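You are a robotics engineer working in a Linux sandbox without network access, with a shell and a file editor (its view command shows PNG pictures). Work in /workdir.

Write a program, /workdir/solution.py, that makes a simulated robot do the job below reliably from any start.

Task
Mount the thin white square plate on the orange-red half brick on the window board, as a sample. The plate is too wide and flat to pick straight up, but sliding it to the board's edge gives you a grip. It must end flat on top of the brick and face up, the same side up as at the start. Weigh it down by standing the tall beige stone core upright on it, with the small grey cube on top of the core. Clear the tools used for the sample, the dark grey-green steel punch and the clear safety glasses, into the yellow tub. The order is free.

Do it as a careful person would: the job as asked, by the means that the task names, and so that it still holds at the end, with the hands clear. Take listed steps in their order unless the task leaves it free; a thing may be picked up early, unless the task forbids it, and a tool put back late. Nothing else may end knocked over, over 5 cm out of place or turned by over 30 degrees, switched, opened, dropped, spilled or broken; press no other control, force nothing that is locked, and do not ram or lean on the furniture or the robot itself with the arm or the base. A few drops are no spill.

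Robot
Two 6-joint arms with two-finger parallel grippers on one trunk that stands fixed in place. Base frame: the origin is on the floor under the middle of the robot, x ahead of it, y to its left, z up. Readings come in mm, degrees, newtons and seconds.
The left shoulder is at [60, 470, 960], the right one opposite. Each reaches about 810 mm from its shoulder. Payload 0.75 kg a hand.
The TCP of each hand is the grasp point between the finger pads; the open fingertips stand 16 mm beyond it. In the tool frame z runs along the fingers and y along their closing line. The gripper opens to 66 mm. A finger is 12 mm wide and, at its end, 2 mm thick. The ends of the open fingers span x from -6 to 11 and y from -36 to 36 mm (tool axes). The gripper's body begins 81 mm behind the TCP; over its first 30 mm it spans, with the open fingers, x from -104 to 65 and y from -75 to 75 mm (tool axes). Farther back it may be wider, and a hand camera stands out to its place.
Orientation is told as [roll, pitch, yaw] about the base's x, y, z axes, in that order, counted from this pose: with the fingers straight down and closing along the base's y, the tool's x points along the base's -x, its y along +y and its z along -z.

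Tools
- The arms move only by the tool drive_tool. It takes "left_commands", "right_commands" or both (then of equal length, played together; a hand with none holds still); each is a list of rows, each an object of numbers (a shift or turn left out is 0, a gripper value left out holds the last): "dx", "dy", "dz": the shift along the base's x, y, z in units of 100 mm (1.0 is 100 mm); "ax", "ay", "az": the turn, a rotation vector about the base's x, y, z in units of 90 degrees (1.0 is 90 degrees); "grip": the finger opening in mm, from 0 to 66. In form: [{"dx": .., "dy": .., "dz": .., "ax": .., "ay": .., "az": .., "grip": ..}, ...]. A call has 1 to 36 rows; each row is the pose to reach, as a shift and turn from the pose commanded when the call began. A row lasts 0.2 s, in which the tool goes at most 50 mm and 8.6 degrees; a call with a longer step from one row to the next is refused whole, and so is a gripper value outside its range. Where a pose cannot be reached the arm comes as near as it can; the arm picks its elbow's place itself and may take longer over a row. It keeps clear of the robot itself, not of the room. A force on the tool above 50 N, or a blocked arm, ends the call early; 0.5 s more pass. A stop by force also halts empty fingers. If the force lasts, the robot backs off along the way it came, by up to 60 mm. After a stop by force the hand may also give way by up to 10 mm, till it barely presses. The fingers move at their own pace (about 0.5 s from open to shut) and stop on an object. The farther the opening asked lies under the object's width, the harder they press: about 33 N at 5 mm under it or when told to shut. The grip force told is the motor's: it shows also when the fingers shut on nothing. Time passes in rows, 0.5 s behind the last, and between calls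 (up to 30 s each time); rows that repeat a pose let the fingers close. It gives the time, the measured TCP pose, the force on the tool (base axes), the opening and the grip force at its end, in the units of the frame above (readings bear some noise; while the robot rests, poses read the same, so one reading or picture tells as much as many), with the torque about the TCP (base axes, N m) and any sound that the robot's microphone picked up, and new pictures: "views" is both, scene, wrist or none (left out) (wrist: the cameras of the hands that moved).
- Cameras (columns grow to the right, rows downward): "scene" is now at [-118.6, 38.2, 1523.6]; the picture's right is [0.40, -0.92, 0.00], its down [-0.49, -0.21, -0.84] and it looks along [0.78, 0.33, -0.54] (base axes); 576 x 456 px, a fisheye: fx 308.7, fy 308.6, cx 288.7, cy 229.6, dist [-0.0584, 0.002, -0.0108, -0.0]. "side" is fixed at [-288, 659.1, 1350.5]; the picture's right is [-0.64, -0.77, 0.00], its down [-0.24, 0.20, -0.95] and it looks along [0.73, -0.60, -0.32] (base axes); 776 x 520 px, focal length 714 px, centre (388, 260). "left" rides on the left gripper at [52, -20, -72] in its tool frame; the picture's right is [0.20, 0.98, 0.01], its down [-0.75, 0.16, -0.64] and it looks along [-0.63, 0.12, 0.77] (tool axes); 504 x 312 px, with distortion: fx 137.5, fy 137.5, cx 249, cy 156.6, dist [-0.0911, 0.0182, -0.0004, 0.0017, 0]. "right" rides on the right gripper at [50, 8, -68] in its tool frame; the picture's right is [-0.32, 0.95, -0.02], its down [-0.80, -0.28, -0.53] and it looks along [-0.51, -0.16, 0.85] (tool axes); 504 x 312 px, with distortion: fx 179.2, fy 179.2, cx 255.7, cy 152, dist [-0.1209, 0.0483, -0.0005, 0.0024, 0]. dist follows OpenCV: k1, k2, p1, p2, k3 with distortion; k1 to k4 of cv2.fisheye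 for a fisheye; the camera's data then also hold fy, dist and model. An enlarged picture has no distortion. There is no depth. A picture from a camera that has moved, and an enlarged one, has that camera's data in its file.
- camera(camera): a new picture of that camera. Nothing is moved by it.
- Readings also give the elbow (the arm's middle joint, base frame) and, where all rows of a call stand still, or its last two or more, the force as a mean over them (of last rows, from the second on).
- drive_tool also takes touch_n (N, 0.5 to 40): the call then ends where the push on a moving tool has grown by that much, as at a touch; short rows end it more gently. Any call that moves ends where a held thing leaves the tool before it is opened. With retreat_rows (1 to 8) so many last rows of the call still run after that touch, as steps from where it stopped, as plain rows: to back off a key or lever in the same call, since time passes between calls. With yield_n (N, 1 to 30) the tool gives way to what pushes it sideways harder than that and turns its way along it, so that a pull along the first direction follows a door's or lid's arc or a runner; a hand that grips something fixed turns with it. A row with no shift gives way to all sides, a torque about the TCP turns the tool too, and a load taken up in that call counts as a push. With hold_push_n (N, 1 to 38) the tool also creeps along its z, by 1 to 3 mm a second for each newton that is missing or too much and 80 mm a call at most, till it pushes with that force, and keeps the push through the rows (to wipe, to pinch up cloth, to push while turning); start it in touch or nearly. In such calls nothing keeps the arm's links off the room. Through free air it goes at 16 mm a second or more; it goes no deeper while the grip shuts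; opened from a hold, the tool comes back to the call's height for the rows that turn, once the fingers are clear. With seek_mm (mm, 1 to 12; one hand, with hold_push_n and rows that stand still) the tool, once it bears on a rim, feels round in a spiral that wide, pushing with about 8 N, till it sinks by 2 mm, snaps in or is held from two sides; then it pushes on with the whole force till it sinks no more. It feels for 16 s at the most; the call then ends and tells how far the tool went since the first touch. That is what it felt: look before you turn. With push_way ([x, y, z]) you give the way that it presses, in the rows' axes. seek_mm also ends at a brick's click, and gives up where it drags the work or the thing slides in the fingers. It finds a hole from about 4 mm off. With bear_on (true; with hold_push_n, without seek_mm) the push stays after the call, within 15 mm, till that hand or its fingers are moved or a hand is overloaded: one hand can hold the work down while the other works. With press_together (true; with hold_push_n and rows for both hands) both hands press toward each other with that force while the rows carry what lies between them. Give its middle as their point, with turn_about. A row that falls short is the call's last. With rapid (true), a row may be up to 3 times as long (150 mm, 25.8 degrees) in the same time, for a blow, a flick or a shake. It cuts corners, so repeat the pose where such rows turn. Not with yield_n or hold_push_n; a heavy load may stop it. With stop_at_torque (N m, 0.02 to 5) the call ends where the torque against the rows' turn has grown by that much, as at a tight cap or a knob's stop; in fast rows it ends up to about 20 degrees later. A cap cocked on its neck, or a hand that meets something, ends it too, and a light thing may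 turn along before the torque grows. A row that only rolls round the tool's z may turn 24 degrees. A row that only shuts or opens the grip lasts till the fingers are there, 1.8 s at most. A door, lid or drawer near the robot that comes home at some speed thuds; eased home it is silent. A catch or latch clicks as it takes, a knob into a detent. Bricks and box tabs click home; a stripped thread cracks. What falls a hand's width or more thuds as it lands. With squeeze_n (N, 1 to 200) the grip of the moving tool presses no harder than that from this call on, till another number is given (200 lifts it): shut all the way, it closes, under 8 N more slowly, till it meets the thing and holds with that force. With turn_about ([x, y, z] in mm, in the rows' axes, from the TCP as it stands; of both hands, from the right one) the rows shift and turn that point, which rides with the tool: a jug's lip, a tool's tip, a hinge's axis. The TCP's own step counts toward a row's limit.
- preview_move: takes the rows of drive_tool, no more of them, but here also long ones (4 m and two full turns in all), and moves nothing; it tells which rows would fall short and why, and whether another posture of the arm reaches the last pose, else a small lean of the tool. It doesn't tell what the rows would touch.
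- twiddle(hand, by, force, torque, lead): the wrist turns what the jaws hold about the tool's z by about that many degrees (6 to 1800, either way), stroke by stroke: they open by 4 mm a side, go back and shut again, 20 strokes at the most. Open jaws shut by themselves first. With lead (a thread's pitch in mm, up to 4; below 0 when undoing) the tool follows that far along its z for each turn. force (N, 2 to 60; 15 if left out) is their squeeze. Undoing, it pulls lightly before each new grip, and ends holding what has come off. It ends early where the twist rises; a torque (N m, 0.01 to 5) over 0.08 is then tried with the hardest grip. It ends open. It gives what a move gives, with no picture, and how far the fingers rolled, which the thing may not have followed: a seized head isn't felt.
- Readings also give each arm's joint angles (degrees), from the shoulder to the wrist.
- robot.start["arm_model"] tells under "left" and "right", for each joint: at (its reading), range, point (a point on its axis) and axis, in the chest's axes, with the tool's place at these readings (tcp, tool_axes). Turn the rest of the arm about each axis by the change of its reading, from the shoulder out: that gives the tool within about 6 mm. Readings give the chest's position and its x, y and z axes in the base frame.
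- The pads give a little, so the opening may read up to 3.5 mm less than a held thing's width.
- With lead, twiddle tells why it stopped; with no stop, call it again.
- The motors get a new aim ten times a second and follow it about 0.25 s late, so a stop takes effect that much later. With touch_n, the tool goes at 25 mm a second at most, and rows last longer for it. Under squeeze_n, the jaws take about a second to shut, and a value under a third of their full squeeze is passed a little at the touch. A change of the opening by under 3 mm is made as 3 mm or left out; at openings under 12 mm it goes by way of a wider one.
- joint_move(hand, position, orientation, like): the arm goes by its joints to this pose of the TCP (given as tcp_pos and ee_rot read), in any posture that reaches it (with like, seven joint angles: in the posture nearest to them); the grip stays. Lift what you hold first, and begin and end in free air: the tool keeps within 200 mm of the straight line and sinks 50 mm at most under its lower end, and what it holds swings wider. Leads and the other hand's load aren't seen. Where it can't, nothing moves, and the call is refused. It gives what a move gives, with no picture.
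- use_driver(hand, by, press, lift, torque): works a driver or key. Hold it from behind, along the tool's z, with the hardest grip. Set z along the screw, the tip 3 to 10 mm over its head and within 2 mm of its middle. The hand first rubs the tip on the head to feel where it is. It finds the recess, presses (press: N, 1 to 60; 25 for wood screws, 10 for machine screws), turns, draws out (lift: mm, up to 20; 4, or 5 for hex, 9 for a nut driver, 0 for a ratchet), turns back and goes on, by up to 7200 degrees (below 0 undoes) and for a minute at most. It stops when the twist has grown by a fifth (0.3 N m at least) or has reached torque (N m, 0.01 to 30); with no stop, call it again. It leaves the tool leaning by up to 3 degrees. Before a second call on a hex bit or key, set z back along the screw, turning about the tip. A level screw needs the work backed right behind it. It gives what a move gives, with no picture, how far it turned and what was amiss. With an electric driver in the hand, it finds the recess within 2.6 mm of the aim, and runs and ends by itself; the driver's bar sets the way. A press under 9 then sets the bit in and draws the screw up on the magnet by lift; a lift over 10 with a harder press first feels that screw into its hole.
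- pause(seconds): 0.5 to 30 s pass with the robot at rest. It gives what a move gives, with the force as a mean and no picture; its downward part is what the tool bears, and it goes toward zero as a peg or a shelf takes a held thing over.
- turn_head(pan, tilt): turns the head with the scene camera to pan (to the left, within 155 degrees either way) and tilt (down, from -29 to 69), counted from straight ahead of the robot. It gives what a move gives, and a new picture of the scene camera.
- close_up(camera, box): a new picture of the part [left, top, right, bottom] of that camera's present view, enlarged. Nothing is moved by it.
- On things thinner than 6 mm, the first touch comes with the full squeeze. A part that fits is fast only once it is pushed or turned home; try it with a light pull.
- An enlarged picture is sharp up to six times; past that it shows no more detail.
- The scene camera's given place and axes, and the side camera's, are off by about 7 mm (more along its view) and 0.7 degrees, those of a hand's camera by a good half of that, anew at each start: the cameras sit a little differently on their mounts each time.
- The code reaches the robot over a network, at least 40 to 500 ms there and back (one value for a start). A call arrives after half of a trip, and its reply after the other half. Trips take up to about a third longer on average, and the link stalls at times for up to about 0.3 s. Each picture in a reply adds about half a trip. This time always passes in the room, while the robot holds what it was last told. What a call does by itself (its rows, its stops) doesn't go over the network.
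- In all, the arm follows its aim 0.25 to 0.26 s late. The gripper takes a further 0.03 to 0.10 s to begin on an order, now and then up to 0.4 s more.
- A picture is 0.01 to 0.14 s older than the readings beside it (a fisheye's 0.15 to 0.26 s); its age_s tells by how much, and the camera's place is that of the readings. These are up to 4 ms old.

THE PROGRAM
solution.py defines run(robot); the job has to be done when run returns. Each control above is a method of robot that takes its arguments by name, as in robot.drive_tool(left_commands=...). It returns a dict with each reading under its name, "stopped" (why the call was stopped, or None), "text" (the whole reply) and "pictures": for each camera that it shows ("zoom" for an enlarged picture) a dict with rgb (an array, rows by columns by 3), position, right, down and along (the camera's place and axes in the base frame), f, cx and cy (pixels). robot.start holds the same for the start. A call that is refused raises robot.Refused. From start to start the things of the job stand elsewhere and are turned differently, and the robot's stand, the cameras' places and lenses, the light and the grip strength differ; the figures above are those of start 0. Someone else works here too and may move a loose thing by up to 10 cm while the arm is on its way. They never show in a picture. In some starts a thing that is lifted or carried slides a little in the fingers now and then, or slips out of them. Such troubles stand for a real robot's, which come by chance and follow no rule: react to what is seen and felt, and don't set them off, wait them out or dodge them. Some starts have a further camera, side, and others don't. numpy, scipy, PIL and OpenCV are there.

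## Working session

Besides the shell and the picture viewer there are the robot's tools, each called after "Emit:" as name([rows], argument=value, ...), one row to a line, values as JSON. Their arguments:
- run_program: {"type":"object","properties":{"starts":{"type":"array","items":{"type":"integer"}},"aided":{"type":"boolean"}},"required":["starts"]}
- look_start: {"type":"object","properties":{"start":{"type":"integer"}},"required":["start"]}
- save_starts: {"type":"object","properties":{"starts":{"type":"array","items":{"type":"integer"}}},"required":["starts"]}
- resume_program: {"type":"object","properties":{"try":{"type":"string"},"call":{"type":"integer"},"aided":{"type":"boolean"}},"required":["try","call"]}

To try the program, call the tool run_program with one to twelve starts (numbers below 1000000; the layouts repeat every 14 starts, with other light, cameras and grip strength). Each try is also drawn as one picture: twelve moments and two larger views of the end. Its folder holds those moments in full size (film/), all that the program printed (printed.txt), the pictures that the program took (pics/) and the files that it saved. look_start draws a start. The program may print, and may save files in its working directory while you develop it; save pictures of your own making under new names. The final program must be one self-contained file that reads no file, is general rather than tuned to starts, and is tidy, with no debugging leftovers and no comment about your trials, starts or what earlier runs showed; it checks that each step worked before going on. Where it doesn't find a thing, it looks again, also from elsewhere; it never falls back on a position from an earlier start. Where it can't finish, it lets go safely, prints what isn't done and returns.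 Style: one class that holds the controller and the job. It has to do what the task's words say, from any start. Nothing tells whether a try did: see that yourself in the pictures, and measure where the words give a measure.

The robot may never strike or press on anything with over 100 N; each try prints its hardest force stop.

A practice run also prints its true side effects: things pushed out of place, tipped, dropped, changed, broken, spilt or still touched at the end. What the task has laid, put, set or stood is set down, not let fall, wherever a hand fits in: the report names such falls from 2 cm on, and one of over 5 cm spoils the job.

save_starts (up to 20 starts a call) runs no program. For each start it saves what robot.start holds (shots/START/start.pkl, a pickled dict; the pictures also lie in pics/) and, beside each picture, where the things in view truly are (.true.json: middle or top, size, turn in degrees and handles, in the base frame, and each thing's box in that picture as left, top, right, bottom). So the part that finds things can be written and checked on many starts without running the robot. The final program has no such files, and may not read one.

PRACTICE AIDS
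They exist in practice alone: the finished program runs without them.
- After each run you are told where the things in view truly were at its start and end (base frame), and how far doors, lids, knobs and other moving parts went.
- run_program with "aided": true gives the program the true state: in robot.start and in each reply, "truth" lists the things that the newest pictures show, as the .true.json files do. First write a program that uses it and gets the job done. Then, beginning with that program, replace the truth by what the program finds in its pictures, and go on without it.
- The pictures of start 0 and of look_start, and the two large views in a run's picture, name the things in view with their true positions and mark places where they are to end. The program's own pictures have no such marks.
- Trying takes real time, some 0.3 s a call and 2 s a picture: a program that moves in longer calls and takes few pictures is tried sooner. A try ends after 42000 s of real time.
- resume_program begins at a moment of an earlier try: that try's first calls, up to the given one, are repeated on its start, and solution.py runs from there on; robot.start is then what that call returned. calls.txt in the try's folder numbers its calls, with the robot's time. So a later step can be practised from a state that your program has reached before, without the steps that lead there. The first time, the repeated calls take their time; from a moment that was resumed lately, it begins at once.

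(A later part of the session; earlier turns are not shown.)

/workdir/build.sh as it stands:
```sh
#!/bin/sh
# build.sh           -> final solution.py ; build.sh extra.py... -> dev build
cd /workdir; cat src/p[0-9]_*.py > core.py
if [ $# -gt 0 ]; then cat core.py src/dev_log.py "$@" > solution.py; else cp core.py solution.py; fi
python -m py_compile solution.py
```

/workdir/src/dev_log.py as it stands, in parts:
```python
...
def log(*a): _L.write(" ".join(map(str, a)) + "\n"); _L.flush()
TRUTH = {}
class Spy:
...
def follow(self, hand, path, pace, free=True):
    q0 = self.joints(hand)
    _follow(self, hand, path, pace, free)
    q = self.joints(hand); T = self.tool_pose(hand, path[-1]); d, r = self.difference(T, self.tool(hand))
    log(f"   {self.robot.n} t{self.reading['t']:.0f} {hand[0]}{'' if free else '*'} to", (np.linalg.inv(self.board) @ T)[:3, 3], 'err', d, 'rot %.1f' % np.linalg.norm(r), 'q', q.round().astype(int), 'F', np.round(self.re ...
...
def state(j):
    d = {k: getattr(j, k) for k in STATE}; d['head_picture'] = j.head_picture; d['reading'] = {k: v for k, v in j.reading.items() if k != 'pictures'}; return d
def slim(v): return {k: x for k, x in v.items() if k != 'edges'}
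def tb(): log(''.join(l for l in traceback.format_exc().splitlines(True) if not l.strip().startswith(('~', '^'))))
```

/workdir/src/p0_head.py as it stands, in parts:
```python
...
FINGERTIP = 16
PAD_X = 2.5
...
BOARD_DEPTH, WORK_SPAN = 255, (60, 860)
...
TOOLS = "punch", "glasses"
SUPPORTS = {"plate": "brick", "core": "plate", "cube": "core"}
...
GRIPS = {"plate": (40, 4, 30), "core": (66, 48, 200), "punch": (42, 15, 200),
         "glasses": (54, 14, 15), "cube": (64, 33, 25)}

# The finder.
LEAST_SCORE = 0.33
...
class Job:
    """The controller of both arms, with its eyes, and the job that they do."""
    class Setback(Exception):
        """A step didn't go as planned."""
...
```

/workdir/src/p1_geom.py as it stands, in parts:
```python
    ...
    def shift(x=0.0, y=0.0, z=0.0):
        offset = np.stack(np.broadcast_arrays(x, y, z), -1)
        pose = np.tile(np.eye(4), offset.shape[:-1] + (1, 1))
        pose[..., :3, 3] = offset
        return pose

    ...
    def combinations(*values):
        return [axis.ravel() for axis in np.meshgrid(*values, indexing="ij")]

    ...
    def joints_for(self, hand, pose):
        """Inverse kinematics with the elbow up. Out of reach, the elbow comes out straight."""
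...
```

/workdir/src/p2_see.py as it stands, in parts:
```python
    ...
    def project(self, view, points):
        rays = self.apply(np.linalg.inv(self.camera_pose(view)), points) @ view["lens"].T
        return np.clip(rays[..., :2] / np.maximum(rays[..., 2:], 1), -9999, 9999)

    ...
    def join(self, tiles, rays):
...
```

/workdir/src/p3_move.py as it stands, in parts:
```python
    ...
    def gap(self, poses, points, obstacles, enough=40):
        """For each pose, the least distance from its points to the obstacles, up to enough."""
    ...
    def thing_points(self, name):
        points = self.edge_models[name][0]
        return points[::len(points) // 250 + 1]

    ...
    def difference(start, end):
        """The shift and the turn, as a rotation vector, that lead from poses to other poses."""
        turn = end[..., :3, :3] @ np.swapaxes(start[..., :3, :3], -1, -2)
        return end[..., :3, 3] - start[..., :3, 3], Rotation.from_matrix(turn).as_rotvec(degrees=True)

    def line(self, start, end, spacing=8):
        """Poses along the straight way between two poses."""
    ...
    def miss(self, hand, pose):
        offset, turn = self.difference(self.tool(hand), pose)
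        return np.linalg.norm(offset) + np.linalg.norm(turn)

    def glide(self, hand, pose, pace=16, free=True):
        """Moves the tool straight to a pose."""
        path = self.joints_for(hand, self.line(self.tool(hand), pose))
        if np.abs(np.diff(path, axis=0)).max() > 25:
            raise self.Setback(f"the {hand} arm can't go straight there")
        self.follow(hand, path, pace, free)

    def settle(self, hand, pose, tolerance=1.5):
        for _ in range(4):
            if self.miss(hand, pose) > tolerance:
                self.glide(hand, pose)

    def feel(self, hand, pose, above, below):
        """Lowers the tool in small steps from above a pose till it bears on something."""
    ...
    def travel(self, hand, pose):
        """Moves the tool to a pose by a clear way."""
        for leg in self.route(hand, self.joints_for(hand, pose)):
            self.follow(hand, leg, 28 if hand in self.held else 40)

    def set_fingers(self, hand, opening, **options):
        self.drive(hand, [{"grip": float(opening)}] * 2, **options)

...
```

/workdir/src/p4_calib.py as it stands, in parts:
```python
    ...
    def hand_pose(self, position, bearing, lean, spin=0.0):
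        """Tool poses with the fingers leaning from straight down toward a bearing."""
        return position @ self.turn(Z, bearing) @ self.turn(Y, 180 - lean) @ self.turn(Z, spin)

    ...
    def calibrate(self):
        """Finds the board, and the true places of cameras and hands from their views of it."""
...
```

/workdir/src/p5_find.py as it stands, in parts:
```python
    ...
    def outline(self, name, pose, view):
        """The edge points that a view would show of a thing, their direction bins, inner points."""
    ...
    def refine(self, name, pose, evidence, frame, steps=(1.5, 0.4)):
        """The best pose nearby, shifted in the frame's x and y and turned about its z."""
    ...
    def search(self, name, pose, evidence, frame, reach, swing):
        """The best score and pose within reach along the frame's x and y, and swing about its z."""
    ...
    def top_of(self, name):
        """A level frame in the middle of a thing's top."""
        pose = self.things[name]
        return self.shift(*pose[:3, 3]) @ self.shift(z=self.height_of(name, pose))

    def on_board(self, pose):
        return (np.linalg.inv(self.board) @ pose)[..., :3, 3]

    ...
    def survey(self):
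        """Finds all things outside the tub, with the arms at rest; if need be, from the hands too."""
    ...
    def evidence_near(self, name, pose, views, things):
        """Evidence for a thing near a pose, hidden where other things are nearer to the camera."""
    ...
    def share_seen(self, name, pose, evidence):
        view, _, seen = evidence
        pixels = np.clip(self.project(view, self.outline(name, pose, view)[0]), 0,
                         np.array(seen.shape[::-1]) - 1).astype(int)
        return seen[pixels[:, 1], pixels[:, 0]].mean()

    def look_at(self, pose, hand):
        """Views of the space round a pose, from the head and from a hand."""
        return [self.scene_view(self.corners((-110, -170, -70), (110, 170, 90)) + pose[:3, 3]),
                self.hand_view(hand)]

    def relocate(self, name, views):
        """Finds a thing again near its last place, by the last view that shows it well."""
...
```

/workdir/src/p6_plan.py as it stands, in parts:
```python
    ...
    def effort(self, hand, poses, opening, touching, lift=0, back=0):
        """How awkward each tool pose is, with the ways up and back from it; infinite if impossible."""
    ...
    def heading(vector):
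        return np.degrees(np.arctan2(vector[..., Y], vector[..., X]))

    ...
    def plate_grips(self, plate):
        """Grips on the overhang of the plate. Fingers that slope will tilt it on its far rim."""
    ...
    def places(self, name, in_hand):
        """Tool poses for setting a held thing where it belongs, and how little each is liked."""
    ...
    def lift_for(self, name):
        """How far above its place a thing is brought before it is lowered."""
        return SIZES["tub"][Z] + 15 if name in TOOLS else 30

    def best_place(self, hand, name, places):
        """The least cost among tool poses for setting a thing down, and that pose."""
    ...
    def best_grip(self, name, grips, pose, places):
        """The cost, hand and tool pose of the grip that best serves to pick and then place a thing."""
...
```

```bash
cd /workdir && cat >> src/p6_plan.py <<'EOF'
    def way_to_edge(self):
        """Two shifts of the plate, past the other things, to where its overhang is easy to grip."""
        plate = self.things["plate"]
        start = self.on_board(plate)[:2]
        obstacles = self.obstacles(("board", "table", "plate"))

        def moved(spots):
            return self.shift(*((spots - start) @ self.board[:2, :2].T).T) @ plate

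        xs, ys = np.arange(0, BOARD_DEPTH, 3), np.arange(0, WORK_SPAN[1], 3)
        gaps = self.gap(moved(np.transpose(self.combinations(xs, ys))), self.thing_points("plate")[::3], obstacles)
        gaps = gaps.reshape(len(xs), len(ys))

        def toil(begin, end):
            spots = np.clip(np.linspace(begin, end, 40) / 3 + 0.5, 0, np.array(gaps.shape) - 1).astype(int)
            crowding = 400 / np.maximum(gaps[spots[..., X], spots[..., Y]], 1) ** 2
            return np.linalg.norm(end - begin, axis=-1) * (1 + crowding.mean(0)) / 40

        vias, options = np.transpose(self.combinations(xs[12::4], ys[60::4])), []
        for y in np.arange(200, 701, 20):
            end = np.array([PLATE_INSET, y])
            grips, costs = self.plate_grips(moved(end))
            costs = [costs + self.effort(hand, grips, GRIPS["plate"][0], ("board", "plate"), 40, 60)
                     for hand in self.hands]
            toils = toil(start, vias) + toil(vias, end)
            options.append((np.min(costs) + toils.min(), [vias[toils.argmin()], end]))
        cost, way = min(options, key=lambda option: option[0])
        if cost > 300:
            raise self.Setback("the plate has no clear way to the edge")
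        return (np.array(way) - start) @ self.board[:2, :2].T

    def best_press(self, way, opening):
        """The hand and tool pose for dragging the plate along shifts, with the fingertips on it."""
        bearing, lean = self.combinations(np.arange(0, 360, 15), (0, 12, 24, 36, 48))
        presses = self.hand_pose(self.top_of("plate") @ self.shift(*PRESS_BIAS), bearing, lean) @ self.shift(-PAD_X - 4 * (lean > 0), 0, -FINGERTIP)
        corners, options = np.vstack([(0, 0), way]), []
        shifts = np.vstack([np.linspace(a, b, 5) for a, b in zip(corners, corners[1:])])
        for hand in self.hands:
            costs = lean / 12 + np.max([self.effort(hand, self.shift(*shift) @ presses, opening,
                                                    ("board", "plate", "brick"), 40) for shift in shifts], 0)
            options.append((costs.min(), hand, presses[costs.argmin()]))
        cost, hand, press = min(options, key=lambda option: option[0])
        if np.isinf(cost):
            raise self.Setback("no hand gets at the plate")
        return hand, press

EOF
cat > src/p7_job.py <<'EOF'
    # ---------------------------------------------------------------- the job

    def approach(self, hand, name, pose, hover):
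        """Goes near a thing and looks at it again. Gives the tool pose for where it really is."""
        planned = self.things[name]
        self.travel(hand, hover)
        self.relocate(name, self.look_at(planned, hand))
        offset, turn = self.difference(planned, self.things[name])
        if np.linalg.norm(offset) > 9 or np.linalg.norm(turn) > 12:
            raise self.Setback(f"the {name} has been moved")
        return self.shift(*offset) @ pose

    def pick(self, name, hand, grip):
        opening, least_width, force = GRIPS[name]
        self.set_fingers(hand, opening)
        grip = self.approach(hand, name, grip, grip @ self.shift(z=-60))
        for back in (45, 12):
            self.settle(hand, grip @ self.shift(z=-back))
        self.glide(hand, grip, 8, free=False)
        self.set_fingers(hand, 0, squeeze_n=force)
        if self.opening(hand) < least_width:
            self.set_fingers(hand, opening)
            self.glide(hand, grip @ self.shift(z=-60))
            raise self.Setback(f"the fingers missed the {name}")
        self.held[hand] = name, self.in_hand(name, self.tool(hand), self.things.pop(name))
        self.glide(hand, self.shift(z=40) @ grip, 10)

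    def refit_load(self, hand, views):
        """Finds how the held thing has slid or swung between the pads."""
        name, in_hand = self.held[hand]
        tool = self.tool(hand)
        evidence = self.evidence_near(name, tool @ in_hand, views, self.things)
        pads = tool @ self.turn(X, 90)
        score, pose = self.refine(name, tool @ in_hand, evidence, pads, (0.8, 0.3))
        rival_score, rival = self.search(name, tool @ in_hand, evidence, pads, (24, 24), 30)
        self.held[hand] = name, np.linalg.inv(tool) @ (rival if rival_score > 1.2 * score else pose)

    def put(self, hand):
        name = self.held[hand][0]
        support, above = SUPPORTS.get(name, "tub"), self.shift(z=self.lift_for(name))
        for looks in range(5):
            cost, pose = self.best_place(hand, name, self.places(*self.held[hand]))
            if np.isinf(cost):
                raise self.Setback(f"the {name} can't be set down as it is held")
            if looks and self.miss(hand, above @ pose) < 12:
                break
            self.travel(hand, above @ pose)
            views = self.look_at(above @ pose @ self.held[hand][1], hand)
            self.refit_load(hand, views)
            self.relocate(support, views[::-1])
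        self.settle(hand, self.shift(z=20) @ pose)
        if self.feel(hand, pose, 7, 15) is None:
            raise self.Setback(f"the {name} found nothing to rest on")
        lies = self.tool(hand) @ self.held.pop(hand)[1]
        self.set_fingers(hand, GRIPS[name][0])
        if name in TOOLS:
            self.cleared[name] = lies
            self.glide(hand, above @ pose)
        else:
            self.things[name] = lies
            self.glide(hand, self.tool(hand) @ self.shift(z=-60), 10)

    def drag_plate(self, way):
        hand, press = self.best_press(way, 24)
        self.set_fingers(hand, 24)
        press = self.approach(hand, "plate", press, self.shift(z=40) @ press)
        self.settle(hand, self.shift(z=15) @ press)
        aim = self.feel(hand, press, 5, 12)
        if aim is None:
            raise self.Setback("the fingers didn't meet the plate")
        start, aim = self.tool(hand), self.shift(z=-2) @ aim
        stops = [aim] + [self.shift(*shift) @ aim for shift in way]
        path = np.vstack([self.line(a, b) for a, b in zip(stops, stops[1:])])
        self.follow(hand, self.joints_for(hand, path), 10, free=False)
        self.glide(hand, self.shift(z=40) @ self.tool(hand), 10)

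    def lies_on_support(self, name):
        return self.things[name][Z, 3] > self.top_of(SUPPORTS[name])[Z, 3] > self.board[Z, 3] + 30

    def step(self):
        self.survey()
        for name in TOOLS + tuple(SUPPORTS):
            if name in self.cleared:
                continue
            if name in SUPPORTS and self.lies_on_support(name):
                offset = (self.things["brick"] - self.things[name])[:2, 3]
                if name == "plate" and np.linalg.norm(offset) > 7 and not self.lies_on_support("core"):
                    self.drag_plate([offset])
                    return False
                continue
            cost, hand, grip = self.best_grip(name, self.grips(name), self.things[name], self.places)
            if name == "plate" and (hand is None or self.on_board(self.things[name])[X] > PLATE_INSET + 5):
                self.drag_plate(self.way_to_edge())
                return False
            if hand is None:
                raise self.Setback(f"no hand gets at the {name}")
            self.pick(name, hand, grip)
            self.put(hand)
            return False
        return True

EOF
sed -i 's/^# The finder./PLATE_INSET = 14\nPRESS_BIAS = (8, 0)\n\n# The finder./' src/p0_head.py
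cat >> src/dev_log.py <<'EOF'
NPIC = [0]
def draw(j, v, things, col=(0, 255, 0), out=None):
    if out is None: out = v['rgb'][:, :, ::-1].copy(); out[~v['seen']] = out[~v['seen']] * 0.7
    for n, p in things.items():
        for u in j.project(v, j.outline(n, p, v)[0]): cv2.circle(out, (int(u[0] * 8), int(u[1] * 8)), 5, col, -1, cv2.LINE_AA, 3)
    return out
def snap(j, tag, views, things):
    ims = [draw(j, v, things) for v in views]; h = max(i.shape[0] for i in ims)
    cv2.imwrite(f'd{j.robot.n:03d}_{tag}.jpg', np.hstack([np.pad(i, ((0, h - i.shape[0]), (0, 0), (0, 0))) for i in ims]))
def dump(j, tag, *more): pickle.dump(({k: v for k, v in state(j).items() if k != 'head_picture'}, dict(TRUTH)) + more, open(f'd{j.robot.n:03d}_{tag}.pkl', 'wb'))
def where(j, n, p):
    t = TRUTH.get(n); s = f"{n[:3]}{j.on_board(p).round().astype(int)}"
    return s + (f"e{(p[:3, 3] - t['centre']).round().astype(int)}" if t else '')
def wrap(name, before=None, after=None):
    f = getattr(Job, name)
    def g(self, *a, **k):
        if before: before(self, *a, **k)
        try: r = f(self, *a, **k)
        except Job.Setback as e:
            if not hasattr(e, 'seen'): e.seen = 1; log('!! SETBACK in', name, e)
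            raise
        if after: after(self, r, *a, **k)
        return r
    setattr(Job, name, g)
LAST = {}
wrap('scene_view', after=lambda j, r, *a: LAST.update(scene=r))
wrap('find', after=lambda j, r, n, *a: LAST.update({n: r[0]}))
wrap('survey', after=lambda j, r: (log(f"SURVEY {j.robot.n} cpu{time.process_time():.0f}", *[where(j, n, p) + '%.2f' % LAST[n] for n, p in j.things.items()]), snap(j, 'survey', [LAST['scene']], j.things), dump(j, 'survey', [slim(LAST['scene'])])))
def scs(j, n, p, views): return ' '.join('%s:%.2f/%.0f%%' % (e[0]['camera'], j.refine(n, p, [e], j.board)[0], 100 * j.share_seen(n, p, e)) for e in j.evidence_near(n, p, views, j.things))
wrap('relocate', before=lambda j, n, views: (dump(j, 're_' + n, [slim(v) for v in views]), snap(j, 're_' + n, views, {n: j.things[n]}), log(' relocate', where(j, n, j.things[n]), scs(j, n, j.things[n], views))), after=lambda j, r, n, views: log('    ->', where(j, n, j.things[n])))
def _b(j, h, views): LAST['ih'] = j.held[h][1]; dump(j, 'held', [slim(v) for v in views])
def _a(j, r, h, views):
    n, ih = j.held[h]; p = j.tool(h) @ ih; log(' refit', where(j, n, p), 'moved', *j.difference(LAST['ih'], ih), scs(j, n, p, views), 'tilt', TRUTH.get(n, {}).get('tilt')); snap(j, 'held', views, {n: p})
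wrap('refit_load', _b, _a)
def desc(j, p): return 'b%.0f l%.0f' % (j.heading(p[:3, 2]), np.degrees(np.arccos(np.clip(-p[2, 2], -1, 1))))
wrap('pick', before=lambda j, n, h, g: log('PICK', n, h, desc(j, g)))
wrap('put', before=lambda j, h, *a: log('PUT', j.held[h][0]))
wrap('drag_plate', before=lambda j, way, *a: log('DRAG', np.ravel(way)))
wrap('set_fingers', after=lambda j, r, h, o, **k: log(f"   {j.robot.n} fingers {o} -> {j.opening(h)} force {j.reading[h + '_grip_force']}"))
wrap('calibrate', after=lambda j, r: (log('CAL', j.robot.n, j.board[:3, 3], j.hands, j.joint_errors), pickle.dump(state(j), open('state.pkl', 'wb'))))
EOF
cat > e6.py <<'EOF'
def run(robot):
    j = Job(Spy(robot))
    try:
        j.calibrate()
        for _ in range(12):
            try:
                if j.step(): log('DONE'); break
            except Job.Setback as e:
                tb()
                if j.held: break
    except Exception: tb()
EOF
./build.sh e6.py
```

```text
(no output)
```

Emit:
run_program(starts=[16,14], aided=true)

```text
start 16: the program ran to its end; ended at 240 s after 108 calls; force stops 0; side effects: safety glasses is still touched; picture: runs/011_start16/film.png
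truly, at the start (base frame, mm): safety glasses middle [384.0, 218.0, 876.0], turned -112.0 degrees; rinsing tub middle [515.0, 309.0, 922.0], turned -99.0 degrees; masonry punch middle [428.0, 149.0, 867.0], turned -112.0 degrees; blank face plate middle [489.0, -25.0, 862.0], turned -85.0 degrees; half brick middle [368.0, -117.0, 888.0], turned 167.0 degrees; stone core middle [475.0, -135.0, 929.0], turned -166.0 degrees; cement mortar cube middle [554.0, 79.0, 877.0], turned 101.0 degrees; scrap of red barrier tape middle [446.0, -229.0, 863.0], its own corners [[366.0, -217.0, 857.0], [375.0, -268.0, 861.0], [525.0, -242.0, 859.0], [518.0, -193.0, 857.0]], 81% lying open; yellow card middle [408.0, 461.0, 858.0], its own corners [[385.0, 490.0, 857.0], [381.0, 436.0, 857.0], [431.0, 432.0, 857.0], [435.0, 486.0, 857.0]], 100% lying open
truly, at the end (base frame, mm): safety glasses middle [383.0, 218.0, 918.0], turned -112.0 degrees; rinsing tub middle [489.0, 327.0, 922.0], turned -98.0 degrees; masonry punch middle [490.0, 321.0, 931.0], turned -60.0 degrees; blank face plate middle [489.0, -25.0, 862.0], turned -85.0 degrees; half brick middle [368.0, -117.0, 888.0], turned 167.0 degrees; stone core middle [475.0, -135.0, 929.0], turned -166.0 degrees; cement mortar cube middle [554.0, 79.0, 877.0], turned 101.0 degrees; yellow card middle [408.0, 461.0, 858.0], its own corners [[385.0, 490.0, 857.0], [381.0, 436.0, 857.0], [431.0, 432.0, 857.0], [435.0, 486.0, 857.0]], 100% lying open; laser level middle [505.0, 588.0, 978.0], turned -109.0 degrees
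truly, parts that move: laser level head turns from 0 (shut) to 360 (open) degrees: 0 at the start, 0 to 0 on the way, 0 at the end; laser level power button slides from 0 (shut) to 3 (open) mm: -0 at the start, -0 to -0 on the way, -0 at the end; front window right casement turns from 0 (shut) to 75 (open) degrees: 0 at the start, 0 to 0 on the way, 0 at the end; front window left casement turns from 0 (shut) to 75 (open) degrees: 0 at the start, 0 to 0 on the way, 0 at the end

start 14: the program ran to its end; ended at 178 s after 72 calls; force stops 0; side effects: cold chisel is still touched; picture: runs/011_start14/film.png
truly, at the start (base frame, mm): safety glasses middle [344.0, 154.0, 880.0], turned 96.0 degrees; rinsing tub middle [445.0, 423.0, 926.0], turned 28.0 degrees; masonry punch middle [404.0, 220.0, 871.0], turned -83.0 degrees; blank face plate middle [518.0, 65.0, 865.0], turned -113.0 degrees; half brick middle [387.0, -49.0, 892.0], turned 11.0 degrees; stone core middle [559.0, -54.0, 933.0], turned 47.0 degrees; cement mortar cube middle [481.0, 289.0, 881.0], turned 73.0 degrees; yellow card middle [314.0, 513.0, 862.0], its own corners [[286.0, 537.0, 861.0], [293.0, 483.0, 861.0], [342.0, 489.0, 861.0], [336.0, 543.0, 861.0]], 100% lying open
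truly, at the end (base frame, mm): safety glasses middle [344.0, 154.0, 880.0], turned 96.0 degrees; rinsing tub middle [445.0, 423.0, 926.0], turned 28.0 degrees; masonry punch middle [402.0, 221.0, 906.0], turned -83.0 degrees; blank face plate middle [518.0, 65.0, 865.0], turned -113.0 degrees; half brick middle [387.0, -49.0, 892.0], turned 11.0 degrees; stone core middle [559.0, -54.0, 933.0], turned 47.0 degrees; cement mortar cube middle [481.0, 289.0, 881.0], turned 73.0 degrees; yellow card middle [314.0, 513.0, 862.0], its own corners [[286.0, 537.0, 861.0], [293.0, 483.0, 861.0], [342.0, 489.0, 861.0], [336.0, 543.0, 861.0]], 100% lying open; scrap of red barrier tape middle [489.0, -156.0, 866.0], its own corners [[408.0, -160.0, 861.0], [427.0, -208.0, 865.0], [569.0, -153.0, 863.0], [552.0, -106.0, 861.0]], 81% lying open
truly, parts that move: laser level head turns from 0 (shut) to 360 (open) degrees: 0 at the start, 0 to 0 on the way, 0 at the end; laser level power button slides from 0 (shut) to 3 (open) mm: -0 at the start, -0 to -0 on the way, -0 at the end; front window right casement turns from 0 (shut) to 75 (open) degrees: 0 at the start, 0 to 0 on the way, 0 at the end; front window left casement turns from 0 (shut) to 75 (open) degrees: 0 at the start, 0 to 0 on the way, 0 at the end
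```

```bash
cd /workdir && ls && wc -l src/* e6.py && cat build.sh
```

```text
__pycache__
ba.py
build.sh
core.py
dev.py
e1.py
e2.py
e3.py
e4.py
e5.py
e6.py
kin.py
lib.py
mont.py
off.py
pics
reg.py
runs
shots
solution.py
src
start0
summ.py
t1.py
t10.py
t11.py
t12.py
t13.py
t14.py
t2.py
t3.py
t4.py
t5.py
t6.py
t7.py
t8.py
t9.py
v
   72 src/dev_log.py
  102 src/p0_head.py
  116 src/p1_geom.py
   92 src/p2_see.py
  252 src/p3_move.py
  137 src/p4_calib.py
  248 src/p5_find.py
  191 src/p6_plan.py
  101 src/p7_job.py
   11 e6.py
 1322 total
#!/bin/sh
# build.sh           -> final solution.py ; build.sh extra.py... -> dev build
cd /workdir; cat src/p[0-9]_*.py > core.py
if [ $# -gt 0 ]; then cat core.py src/dev_log.py "$@" > solution.py; else cp core.py solution.py; fi
python -m py_compile solution.py
```

```bash
cd /workdir && cat src/p0_head.py src/p1_geom.py src/p2_see.py
```

```text
"""Mounts the plate on the brick, weighs it down with core and cube, and clears the tools away.

Lengths are in mm and angles in degrees. Poses are 4 x 4 matrices in the base frame, or stacks of
them. A thing's frame lies in its middle. The board's frame lies in the right front corner of its
top, with x toward the window and y along the front edge.
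"""
import itertools

import cv2
import numpy as np
from scipy.optimize import least_squares
from scipy.sparse.csgraph import dijkstra
from scipy.spatial import ConvexHull
from scipy.spatial.transform import Rotation

X, Y, Z = range(3)

# The arms.
SIDES = {"left": -1, "right": 1}
SHOULDERS = {"left": (60, 470, 960), "right": (60, -470, 960)}
UPPER_ARM, FOREARM, HAND = (59.55, 0, 300), 300, 199.7
JOINT_LIMITS = np.array([[-150, -95, 17, -173, 8, -173], [150, 69, 168, 173, 125, 173]])
JOINT_LEVERS = np.array([9, 9, 7, 3, 3.5, 2])
FOLDED = np.array([0.0, -35, 100, 0, 105, 0])
FULL_OPENING = 66
FINGERTIP = 16
PAD_X = 2.5
REST_X, REST_Z = 160, 1150
OWN_TABLE = (-600, -620, 700), (180, 620, 836)
# First guess of each joint's lag while its angle falls and rises: at no load, and per N m.
LAGS = np.array([[(0.17, 0), (0.4, 0.35), (0.3, 0.2), (0.3, 0.7), (0.4, 1.0), (0.5, 0)],
                 [(-0.17, 0), (-0.3, 0.08), (-0.2, 0.07), (-0.3, 0.7), (-0.4, 1.0), (-0.5, 0)]])

# The room, as boxes in the board's frame.
USUAL_BOARD_HEIGHT = 865
BOARD_DEPTH, WORK_SPAN = 255, (60, 860)
ROOM = {"board": ((0, -150, -600), (500, 1150, 0)),
        "window": ((254, -150, -50), (600, 1200, 1200)),
        "right wall": ((40, -1200, -600), (600, 40, 1200)),
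        "right reveal": ((170, -150, -50), (600, 90, 1200)),
        "left wall": ((40, 1060, -600), (600, 2000, 1200)),
        "laser level": ((20, 840, -50), (300, 1100, 290))}
UNSURVEYED = (-10, 0, 0), (300, 1100, 150)

# The things: size, weight in kg, and colour with its spread. A colour is log(red / green),
# log(blue / green) and log(green), each less the board's.
SIZES = {"tub": (149, 149, 130), "brick": (70, 100, 62), "plate": (86, 86, 9),
         "core": (56, 56, 145), "punch": (182, 24, 21), "glasses": (132, 37, 38),
         "cube": (40, 40, 40)}
WEIGHTS = {"plate": 0.06, "core": 0.5, "punch": 0.35, "glasses": 0.03, "cube": 0.13}
COLOURS = {"tub": ((0.15, -0.66, 0.05), (0.08, 0.25, 0.6)),
           "brick": ((0.35, -0.33, 0.05), (0.1, 0.15, 0.45)),
           "plate": ((-0.03, 0.08, 0.75), (0.08, 0.1, 0.35)),
           "core": ((0.08, -0.15, 0.15), (0.06, 0.08, 0.45)),
           "punch": ((-0.09, 0.04, -0.2), (0.05, 0.07, 0.35)),
           "glasses": ((-0.06, 0.1, 0.3), (0.05, 0.08, 0.5)),
           "cube": ((-0.03, 0.02, -0.05), (0.05, 0.07, 0.4))}
TUB_FOOT_RADIUS, TUB_WALL = 61, 3
# Half of the least turn that leaves a thing looking the same, and the rolls at which it can rest.
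SWINGS = {"tub": 0, "brick": 90, "plate": 45, "core": 90, "punch": 180, "glasses": 180, "cube": 45}
ROLLS = {"core": (0, 90), "glasses": (0, 90, 180, 270)}
TOOLS = "punch", "glasses"
SUPPORTS = {"plate": "brick", "core": "plate", "cube": "core"}
# The opening before a grip, the least width of a good grip, and its force in N.
GRIPS = {"plate": (40, 4, 30), "core": (66, 48, 200), "punch": (42, 15, 200),
         "glasses": (54, 14, 15), "cube": (64, 33, 25)}

PLATE_INSET = 14
PRESS_BIAS = (8, 0)

# The finder.
LEAST_SCORE = 0.33
EDGE_BINS = 12
UNSEEN = 0.2


class Job:
    """The controller of both arms, with its eyes, and the job that they do."""

    class Setback(Exception):
        """A step didn't go as planned."""

    def __init__(self, robot):
        self.robot = robot
        self.reading = robot.start
        self.head_picture = robot.start["pictures"]["scene"]
        self.mounts = {hand: np.linalg.inv(self.read_pose(hand))
                       @ self.told_pose(robot.start["pictures"][hand]) for hand in SIDES}
        self.mount_errors = {camera: np.eye(4) for camera in ("scene", *SIDES)}
        self.joint_errors = {hand: np.zeros(6) for hand in SIDES}
        self.base_errors = {hand: np.eye(4) for hand in SIDES}
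        self.aims = {hand: self.read_pose(hand) for hand in SIDES}
        self.lags = {hand: LAGS.copy() for hand in SIDES}
        self.rising = {hand: np.ones(6, int) for hand in SIDES}
        self.edge_models = {name: self.edge_model(name) for name in SIZES}
        self.board = self.shift(z=USUAL_BOARD_HEIGHT)
        self.board_colours = {}
        self.things = {}
        self.held = {}
        self.hands = list(SIDES)
        self.cleared = {}

    # ---------------------------------------------------------------- geometry

    @staticmethod
    def turn(axis, degrees):
        angle = np.radians(degrees)
        pose = np.tile(np.eye(4), np.shape(angle) + (1, 1))
        i, j = (axis + 1) % 3, (axis + 2) % 3
        pose[..., i, i] = pose[..., j, j] = np.cos(angle)
        pose[..., j, i], pose[..., i, j] = np.sin(angle), -np.sin(angle)
        return pose

    @staticmethod
    def shift(x=0.0, y=0.0, z=0.0):
        offset = np.stack(np.broadcast_arrays(x, y, z), -1)
        pose = np.tile(np.eye(4), offset.shape[:-1] + (1, 1))
        pose[..., :3, 3] = offset
        return pose

    @staticmethod
    def make_pose(position, rotation):
        pose = np.eye(4)
        pose[:3, :3], pose[:3, 3] = rotation.as_matrix(), position
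        return pose

    @staticmethod
    def apply(pose, points):
        return np.asarray(points) @ np.swapaxes(pose[..., :3, :3], -1, -2) + pose[..., None, :3, 3]

    @staticmethod
    def combinations(*values):
        return [axis.ravel() for axis in np.meshgrid(*values, indexing="ij")]

    @staticmethod
    def corners(low, high):
        return np.array(list(itertools.product(*zip(low, high))), float)

    @staticmethod
    def rod(start, end, radius, end_radius=None, sides=8):
        """The corners of a prism or cone between two points."""
        along = np.subtract(end, start) / np.linalg.norm(np.subtract(end, start))
        across = np.cross(along, (0, 0, 1) if abs(along[Z]) < 0.9 else (1, 0, 0))
        across /= np.linalg.norm(across)
        angles = np.arange(sides)[:, None] * 2 * np.pi / sides
        ring = np.cos(angles) * across + np.sin(angles) * np.cross(along, across)
        return np.vstack([start + ring * radius, end + ring * (end_radius or radius)])

    def link_poses(self, hand, joints):
        """The frames of upper arm, forearm, wrist and tool."""
        q, side = np.moveaxis(joints, -1, 0), SIDES[hand]
        base = self.base_errors[hand] @ self.shift(*SHOULDERS[hand])
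        upper = base @ self.turn(Z, side * q[0]) @ self.turn(Y, q[1])
        fore = upper @ self.shift(*UPPER_ARM) @ self.turn(Y, q[2] - 90)
        wrist = fore @ self.shift(FOREARM) @ self.turn(X, side * q[3]) @ self.turn(Y, q[4])
        tool = wrist @ self.shift(HAND) @ self.turn(X, side * q[5]) @ self.turn(Y, 90)
        return upper, fore, wrist, tool

    def tool_pose(self, hand, joints):
        return self.link_poses(hand, joints)[-1]

    def joints_for(self, hand, pose):
        """Inverse kinematics with the elbow up. Out of reach, the elbow comes out straight."""
        pose = np.linalg.inv(self.base_errors[hand]) @ pose
        wrist = pose[..., :3, 3] - HAND * pose[..., :3, Z] - SHOULDERS[hand]
        reach, upper = np.linalg.norm(wrist, axis=-1), np.linalg.norm(UPPER_ARM)

        def corner(near, far):
            cosine = (near ** 2 + reach ** 2 - far ** 2) / (2 * near * reach)
            return np.degrees(np.arccos(np.clip(cosine, -1, 1)))

        waist = np.degrees(np.arctan2(wrist[..., Y], wrist[..., X]))
        rise = np.degrees(np.arcsin(wrist[..., Z] / reach))
        shoulder = np.degrees(np.arctan2(UPPER_ARM[Z], UPPER_ARM[X])) - rise - corner(upper, FOREARM)
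        dip = corner(FOREARM, upper) - rise
        rest = self.turn(Y, -dip) @ self.turn(Z, -waist) @ pose @ self.turn(Y, -90)
        roll = np.degrees(np.arctan2(rest[..., 1, 0], -rest[..., 2, 0]))
        pitch = np.degrees(np.arccos(np.clip(rest[..., 0, 0], -1, 1)))
        spin = np.degrees(np.arctan2(rest[..., 0, 1], rest[..., 0, 2]))
        side = SIDES[hand]
        return np.stack([side * waist, shoulder, dip + 90 - shoulder, side * roll, pitch,
                         side * spin], -1)

    def read_pose(self, hand):
        angles = Rotation.from_euler("xyz", self.reading[f"{hand}_ee_rot"], degrees=True)
        return self.make_pose(self.reading[f"{hand}_tcp_pos"], angles) @ self.turn(Y, 180)

    def read_joints(self, hand):
        return self.joints_for(hand, self.base_errors[hand] @ self.read_pose(hand))

    def joints(self, hand):
        """The true joint angles, as far as they are known."""
        return self.read_joints(hand) + self.joint_errors[hand]

    def tool(self, hand):
        return self.tool_pose(hand, self.joints(hand))

    def opening(self, hand):
        return self.reading[f"{hand}_gripper_width"]

    def arm_parts(self, hand, opening):
        """The arm as blocks of eight corners, each with the number of its link; fingers first."""
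        def finger(side, near, far):
            return np.array([(PAD_X + x * width / 2, side * (opening / 2 + y * thickness), z)
                             for x in (-1, 1) for y in (0, 1) for z, width, thickness in (near, far)])

        tip, knuckle, root = (FINGERTIP, 9, 3), (-44, 38, 29), (-70, 40, 29)
        lens = self.mounts[hand][:3, 3]
        blocks = [finger(side, *ends) for ends in ((knuckle, tip), (root, knuckle)) for side in (-1, 1)]
        blocks += [self.corners((-28, -72, -100), (32, 72, -70)),
                   self.corners((-112, -22, -138), (-30, 22, -97)),
                   self.corners(lens - (14, 13, 24), lens + (17, 13, 8)),
                   self.corners((-28, -25, -140), (28, 25, -100))]
        return [(3, block) for block in blocks] + [
            (2, self.corners((-22, -28, -22), (70, 28, 42))),
            (1, self.corners((-25, -32, -28), (290, 32, 28))),
            (0, self.corners((-25, -45, 0), (70, 45, 325)))]

    # ---------------------------------------------------------------- pictures

    def told_pose(self, picture):
        axes = np.array([picture["right"], picture["down"], picture["along"]]).T
        return self.make_pose(picture["position"], Rotation.from_matrix(axes))

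    @staticmethod
    def lens(f, cx, cy):
        return np.array([[f, 0, cx], [0, f, cy], [0, 0, 1.0]])

    def camera_pose(self, view):
        """Where a view was truly taken from, as far as the calibration tells."""
        camera = view["camera"]
        pose = view["mount"] @ self.mount_errors[camera]
        if camera in SIDES:
            pose = self.tool_pose(camera, view["joints"] + self.joint_errors[camera]) @ pose
        return pose

    def project(self, view, points):
        rays = self.apply(np.linalg.inv(self.camera_pose(view)), points) @ view["lens"].T
        return np.clip(rays[..., :2] / np.maximum(rays[..., 2:], 1), -9999, 9999)

    def unproject(self, view, pixels, height):
        pose = self.camera_pose(view)
        rays = np.c_[pixels, np.ones(len(pixels))] @ np.linalg.inv(view["lens"]).T @ pose[:3, :3].T
        return pose[:3, 3] + rays * (height - pose[Z, 3]) / rays[:, 2:]

    def covered(self, view, blocks, rim):
        """The pixels of a view that convex blocks cover, with a rim round them."""
        mask = np.zeros(view["rgb"].shape[:2], np.uint8)
        for block in blocks:
            hull = cv2.convexHull(self.project(view, block).round().astype(np.int32))
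            cv2.fillConvexPoly(mask, hull, 1)
        return cv2.dilate(mask, np.ones((2 * rim + 1, 2 * rim + 1))) > 0

    def scene_view(self, points):
        """Close-ups of the head camera that take in the points, joined into one picture."""
        head = self.head_picture
        local = self.apply(np.linalg.inv(self.told_pose(head) @ self.mount_errors["scene"]), points)
        rays = local[:, :2] / local[:, 2:]
        pixels = cv2.fisheye.distortPoints(rays[None], self.lens(head["f"], head["cx"], head["cy"]),
                                           np.array(head["dist"], float))[0]
        limit = np.array(head["rgb"].shape[1::-1]) - 1
        low, high = np.clip(pixels.min(0), 0, limit), np.clip(pixels.max(0), 0, limit)
        count = max(1, round((high[0] - low[0]) / (0.45 * head["f"])))
        cuts = np.linspace(low[0], high[0], count + 1)
        tiles = []
        for left, right in zip(cuts, cuts[1:]):
            box = max(left - 4, 0), low[1], min(right + 4, limit[0]), high[1]
            reply = self.robot.close_up(camera="scene", box=[int(side) for side in box])
            tiles.append(reply["pictures"]["zoom"])
        return self.join(tiles, rays)

    def join(self, tiles, rays):
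        f = np.clip(max(tile["f"] for tile in tiles), 1100, 1500)
        lens, size = self.lens(f, *(-f * rays.min(0))), (f * np.ptp(rays, axis=0)).astype(int)
        rgb, seen = np.zeros((size[1], size[0], 3), np.uint8), np.zeros(size[::-1], bool)
        for tile in tiles:
            warp = (lens @ np.linalg.inv(self.lens(tile["f"], tile["cx"], tile["cy"])))[:2]
            inside = cv2.warpAffine(np.ones(tile["rgb"].shape[:2]), warp, size) > 0.999
            rgb[inside] = cv2.warpAffine(np.asarray(tile["rgb"], np.uint8), warp, size)[inside]
            seen |= inside
        view = {"camera": "scene", "mount": self.told_pose(tiles[0]), "lens": lens, "rgb": rgb}
        for hand in SIDES:
            links = self.link_poses(hand, self.joints(hand))
            parts = self.arm_parts(hand, self.opening(hand))
            seen &= ~self.covered(view, [self.apply(links[link], block) for link, block in parts], 3)
        return {**view, "seen": seen}

    def hand_view(self, hand):
        """A new picture of a hand's camera, redrawn without distortion."""
        picture = self.robot.camera(camera=hand)["pictures"][hand]
        rgb, lens = np.asarray(picture["rgb"], np.uint8), self.lens(220, 300, 220)
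        maps = cv2.initUndistortRectifyMap(
            self.lens(picture["f"], picture["cx"], picture["cy"]),
            np.array(picture.get("dist", np.zeros(5)), float), None, lens, (600, 440), cv2.CV_32FC1)
        view = {"camera": hand, "mount": self.mounts[hand], "lens": lens,
                "joints": self.read_joints(hand),
                "rgb": cv2.remap(rgb, *maps, cv2.INTER_CUBIC)}
        seen = cv2.remap(np.ones(rgb.shape[:2]), *maps, cv2.INTER_LINEAR) > 0.999
        fingers = [self.apply(self.tool(hand), block)
                   for _, block in self.arm_parts(hand, self.opening(hand))[:2]]
        return {**view, "seen": seen & ~self.covered(view, fingers, 5)}

    def plan_view(self, view, frame, xs, ys):
        """What a view shows of a level plane, as seen from above, and where it shows it."""
        x, y = np.meshgrid(xs, ys, indexing="ij")
        points = self.apply(frame, np.dstack([x, y, np.zeros_like(x)]))
        pixels = self.project(view, points).astype(np.float32)
        seen = cv2.remap(view["seen"].astype(np.uint8), pixels, None, cv2.INTER_NEAREST) > 0
        return cv2.remap(view["rgb"], pixels, None, cv2.INTER_CUBIC), seen
```

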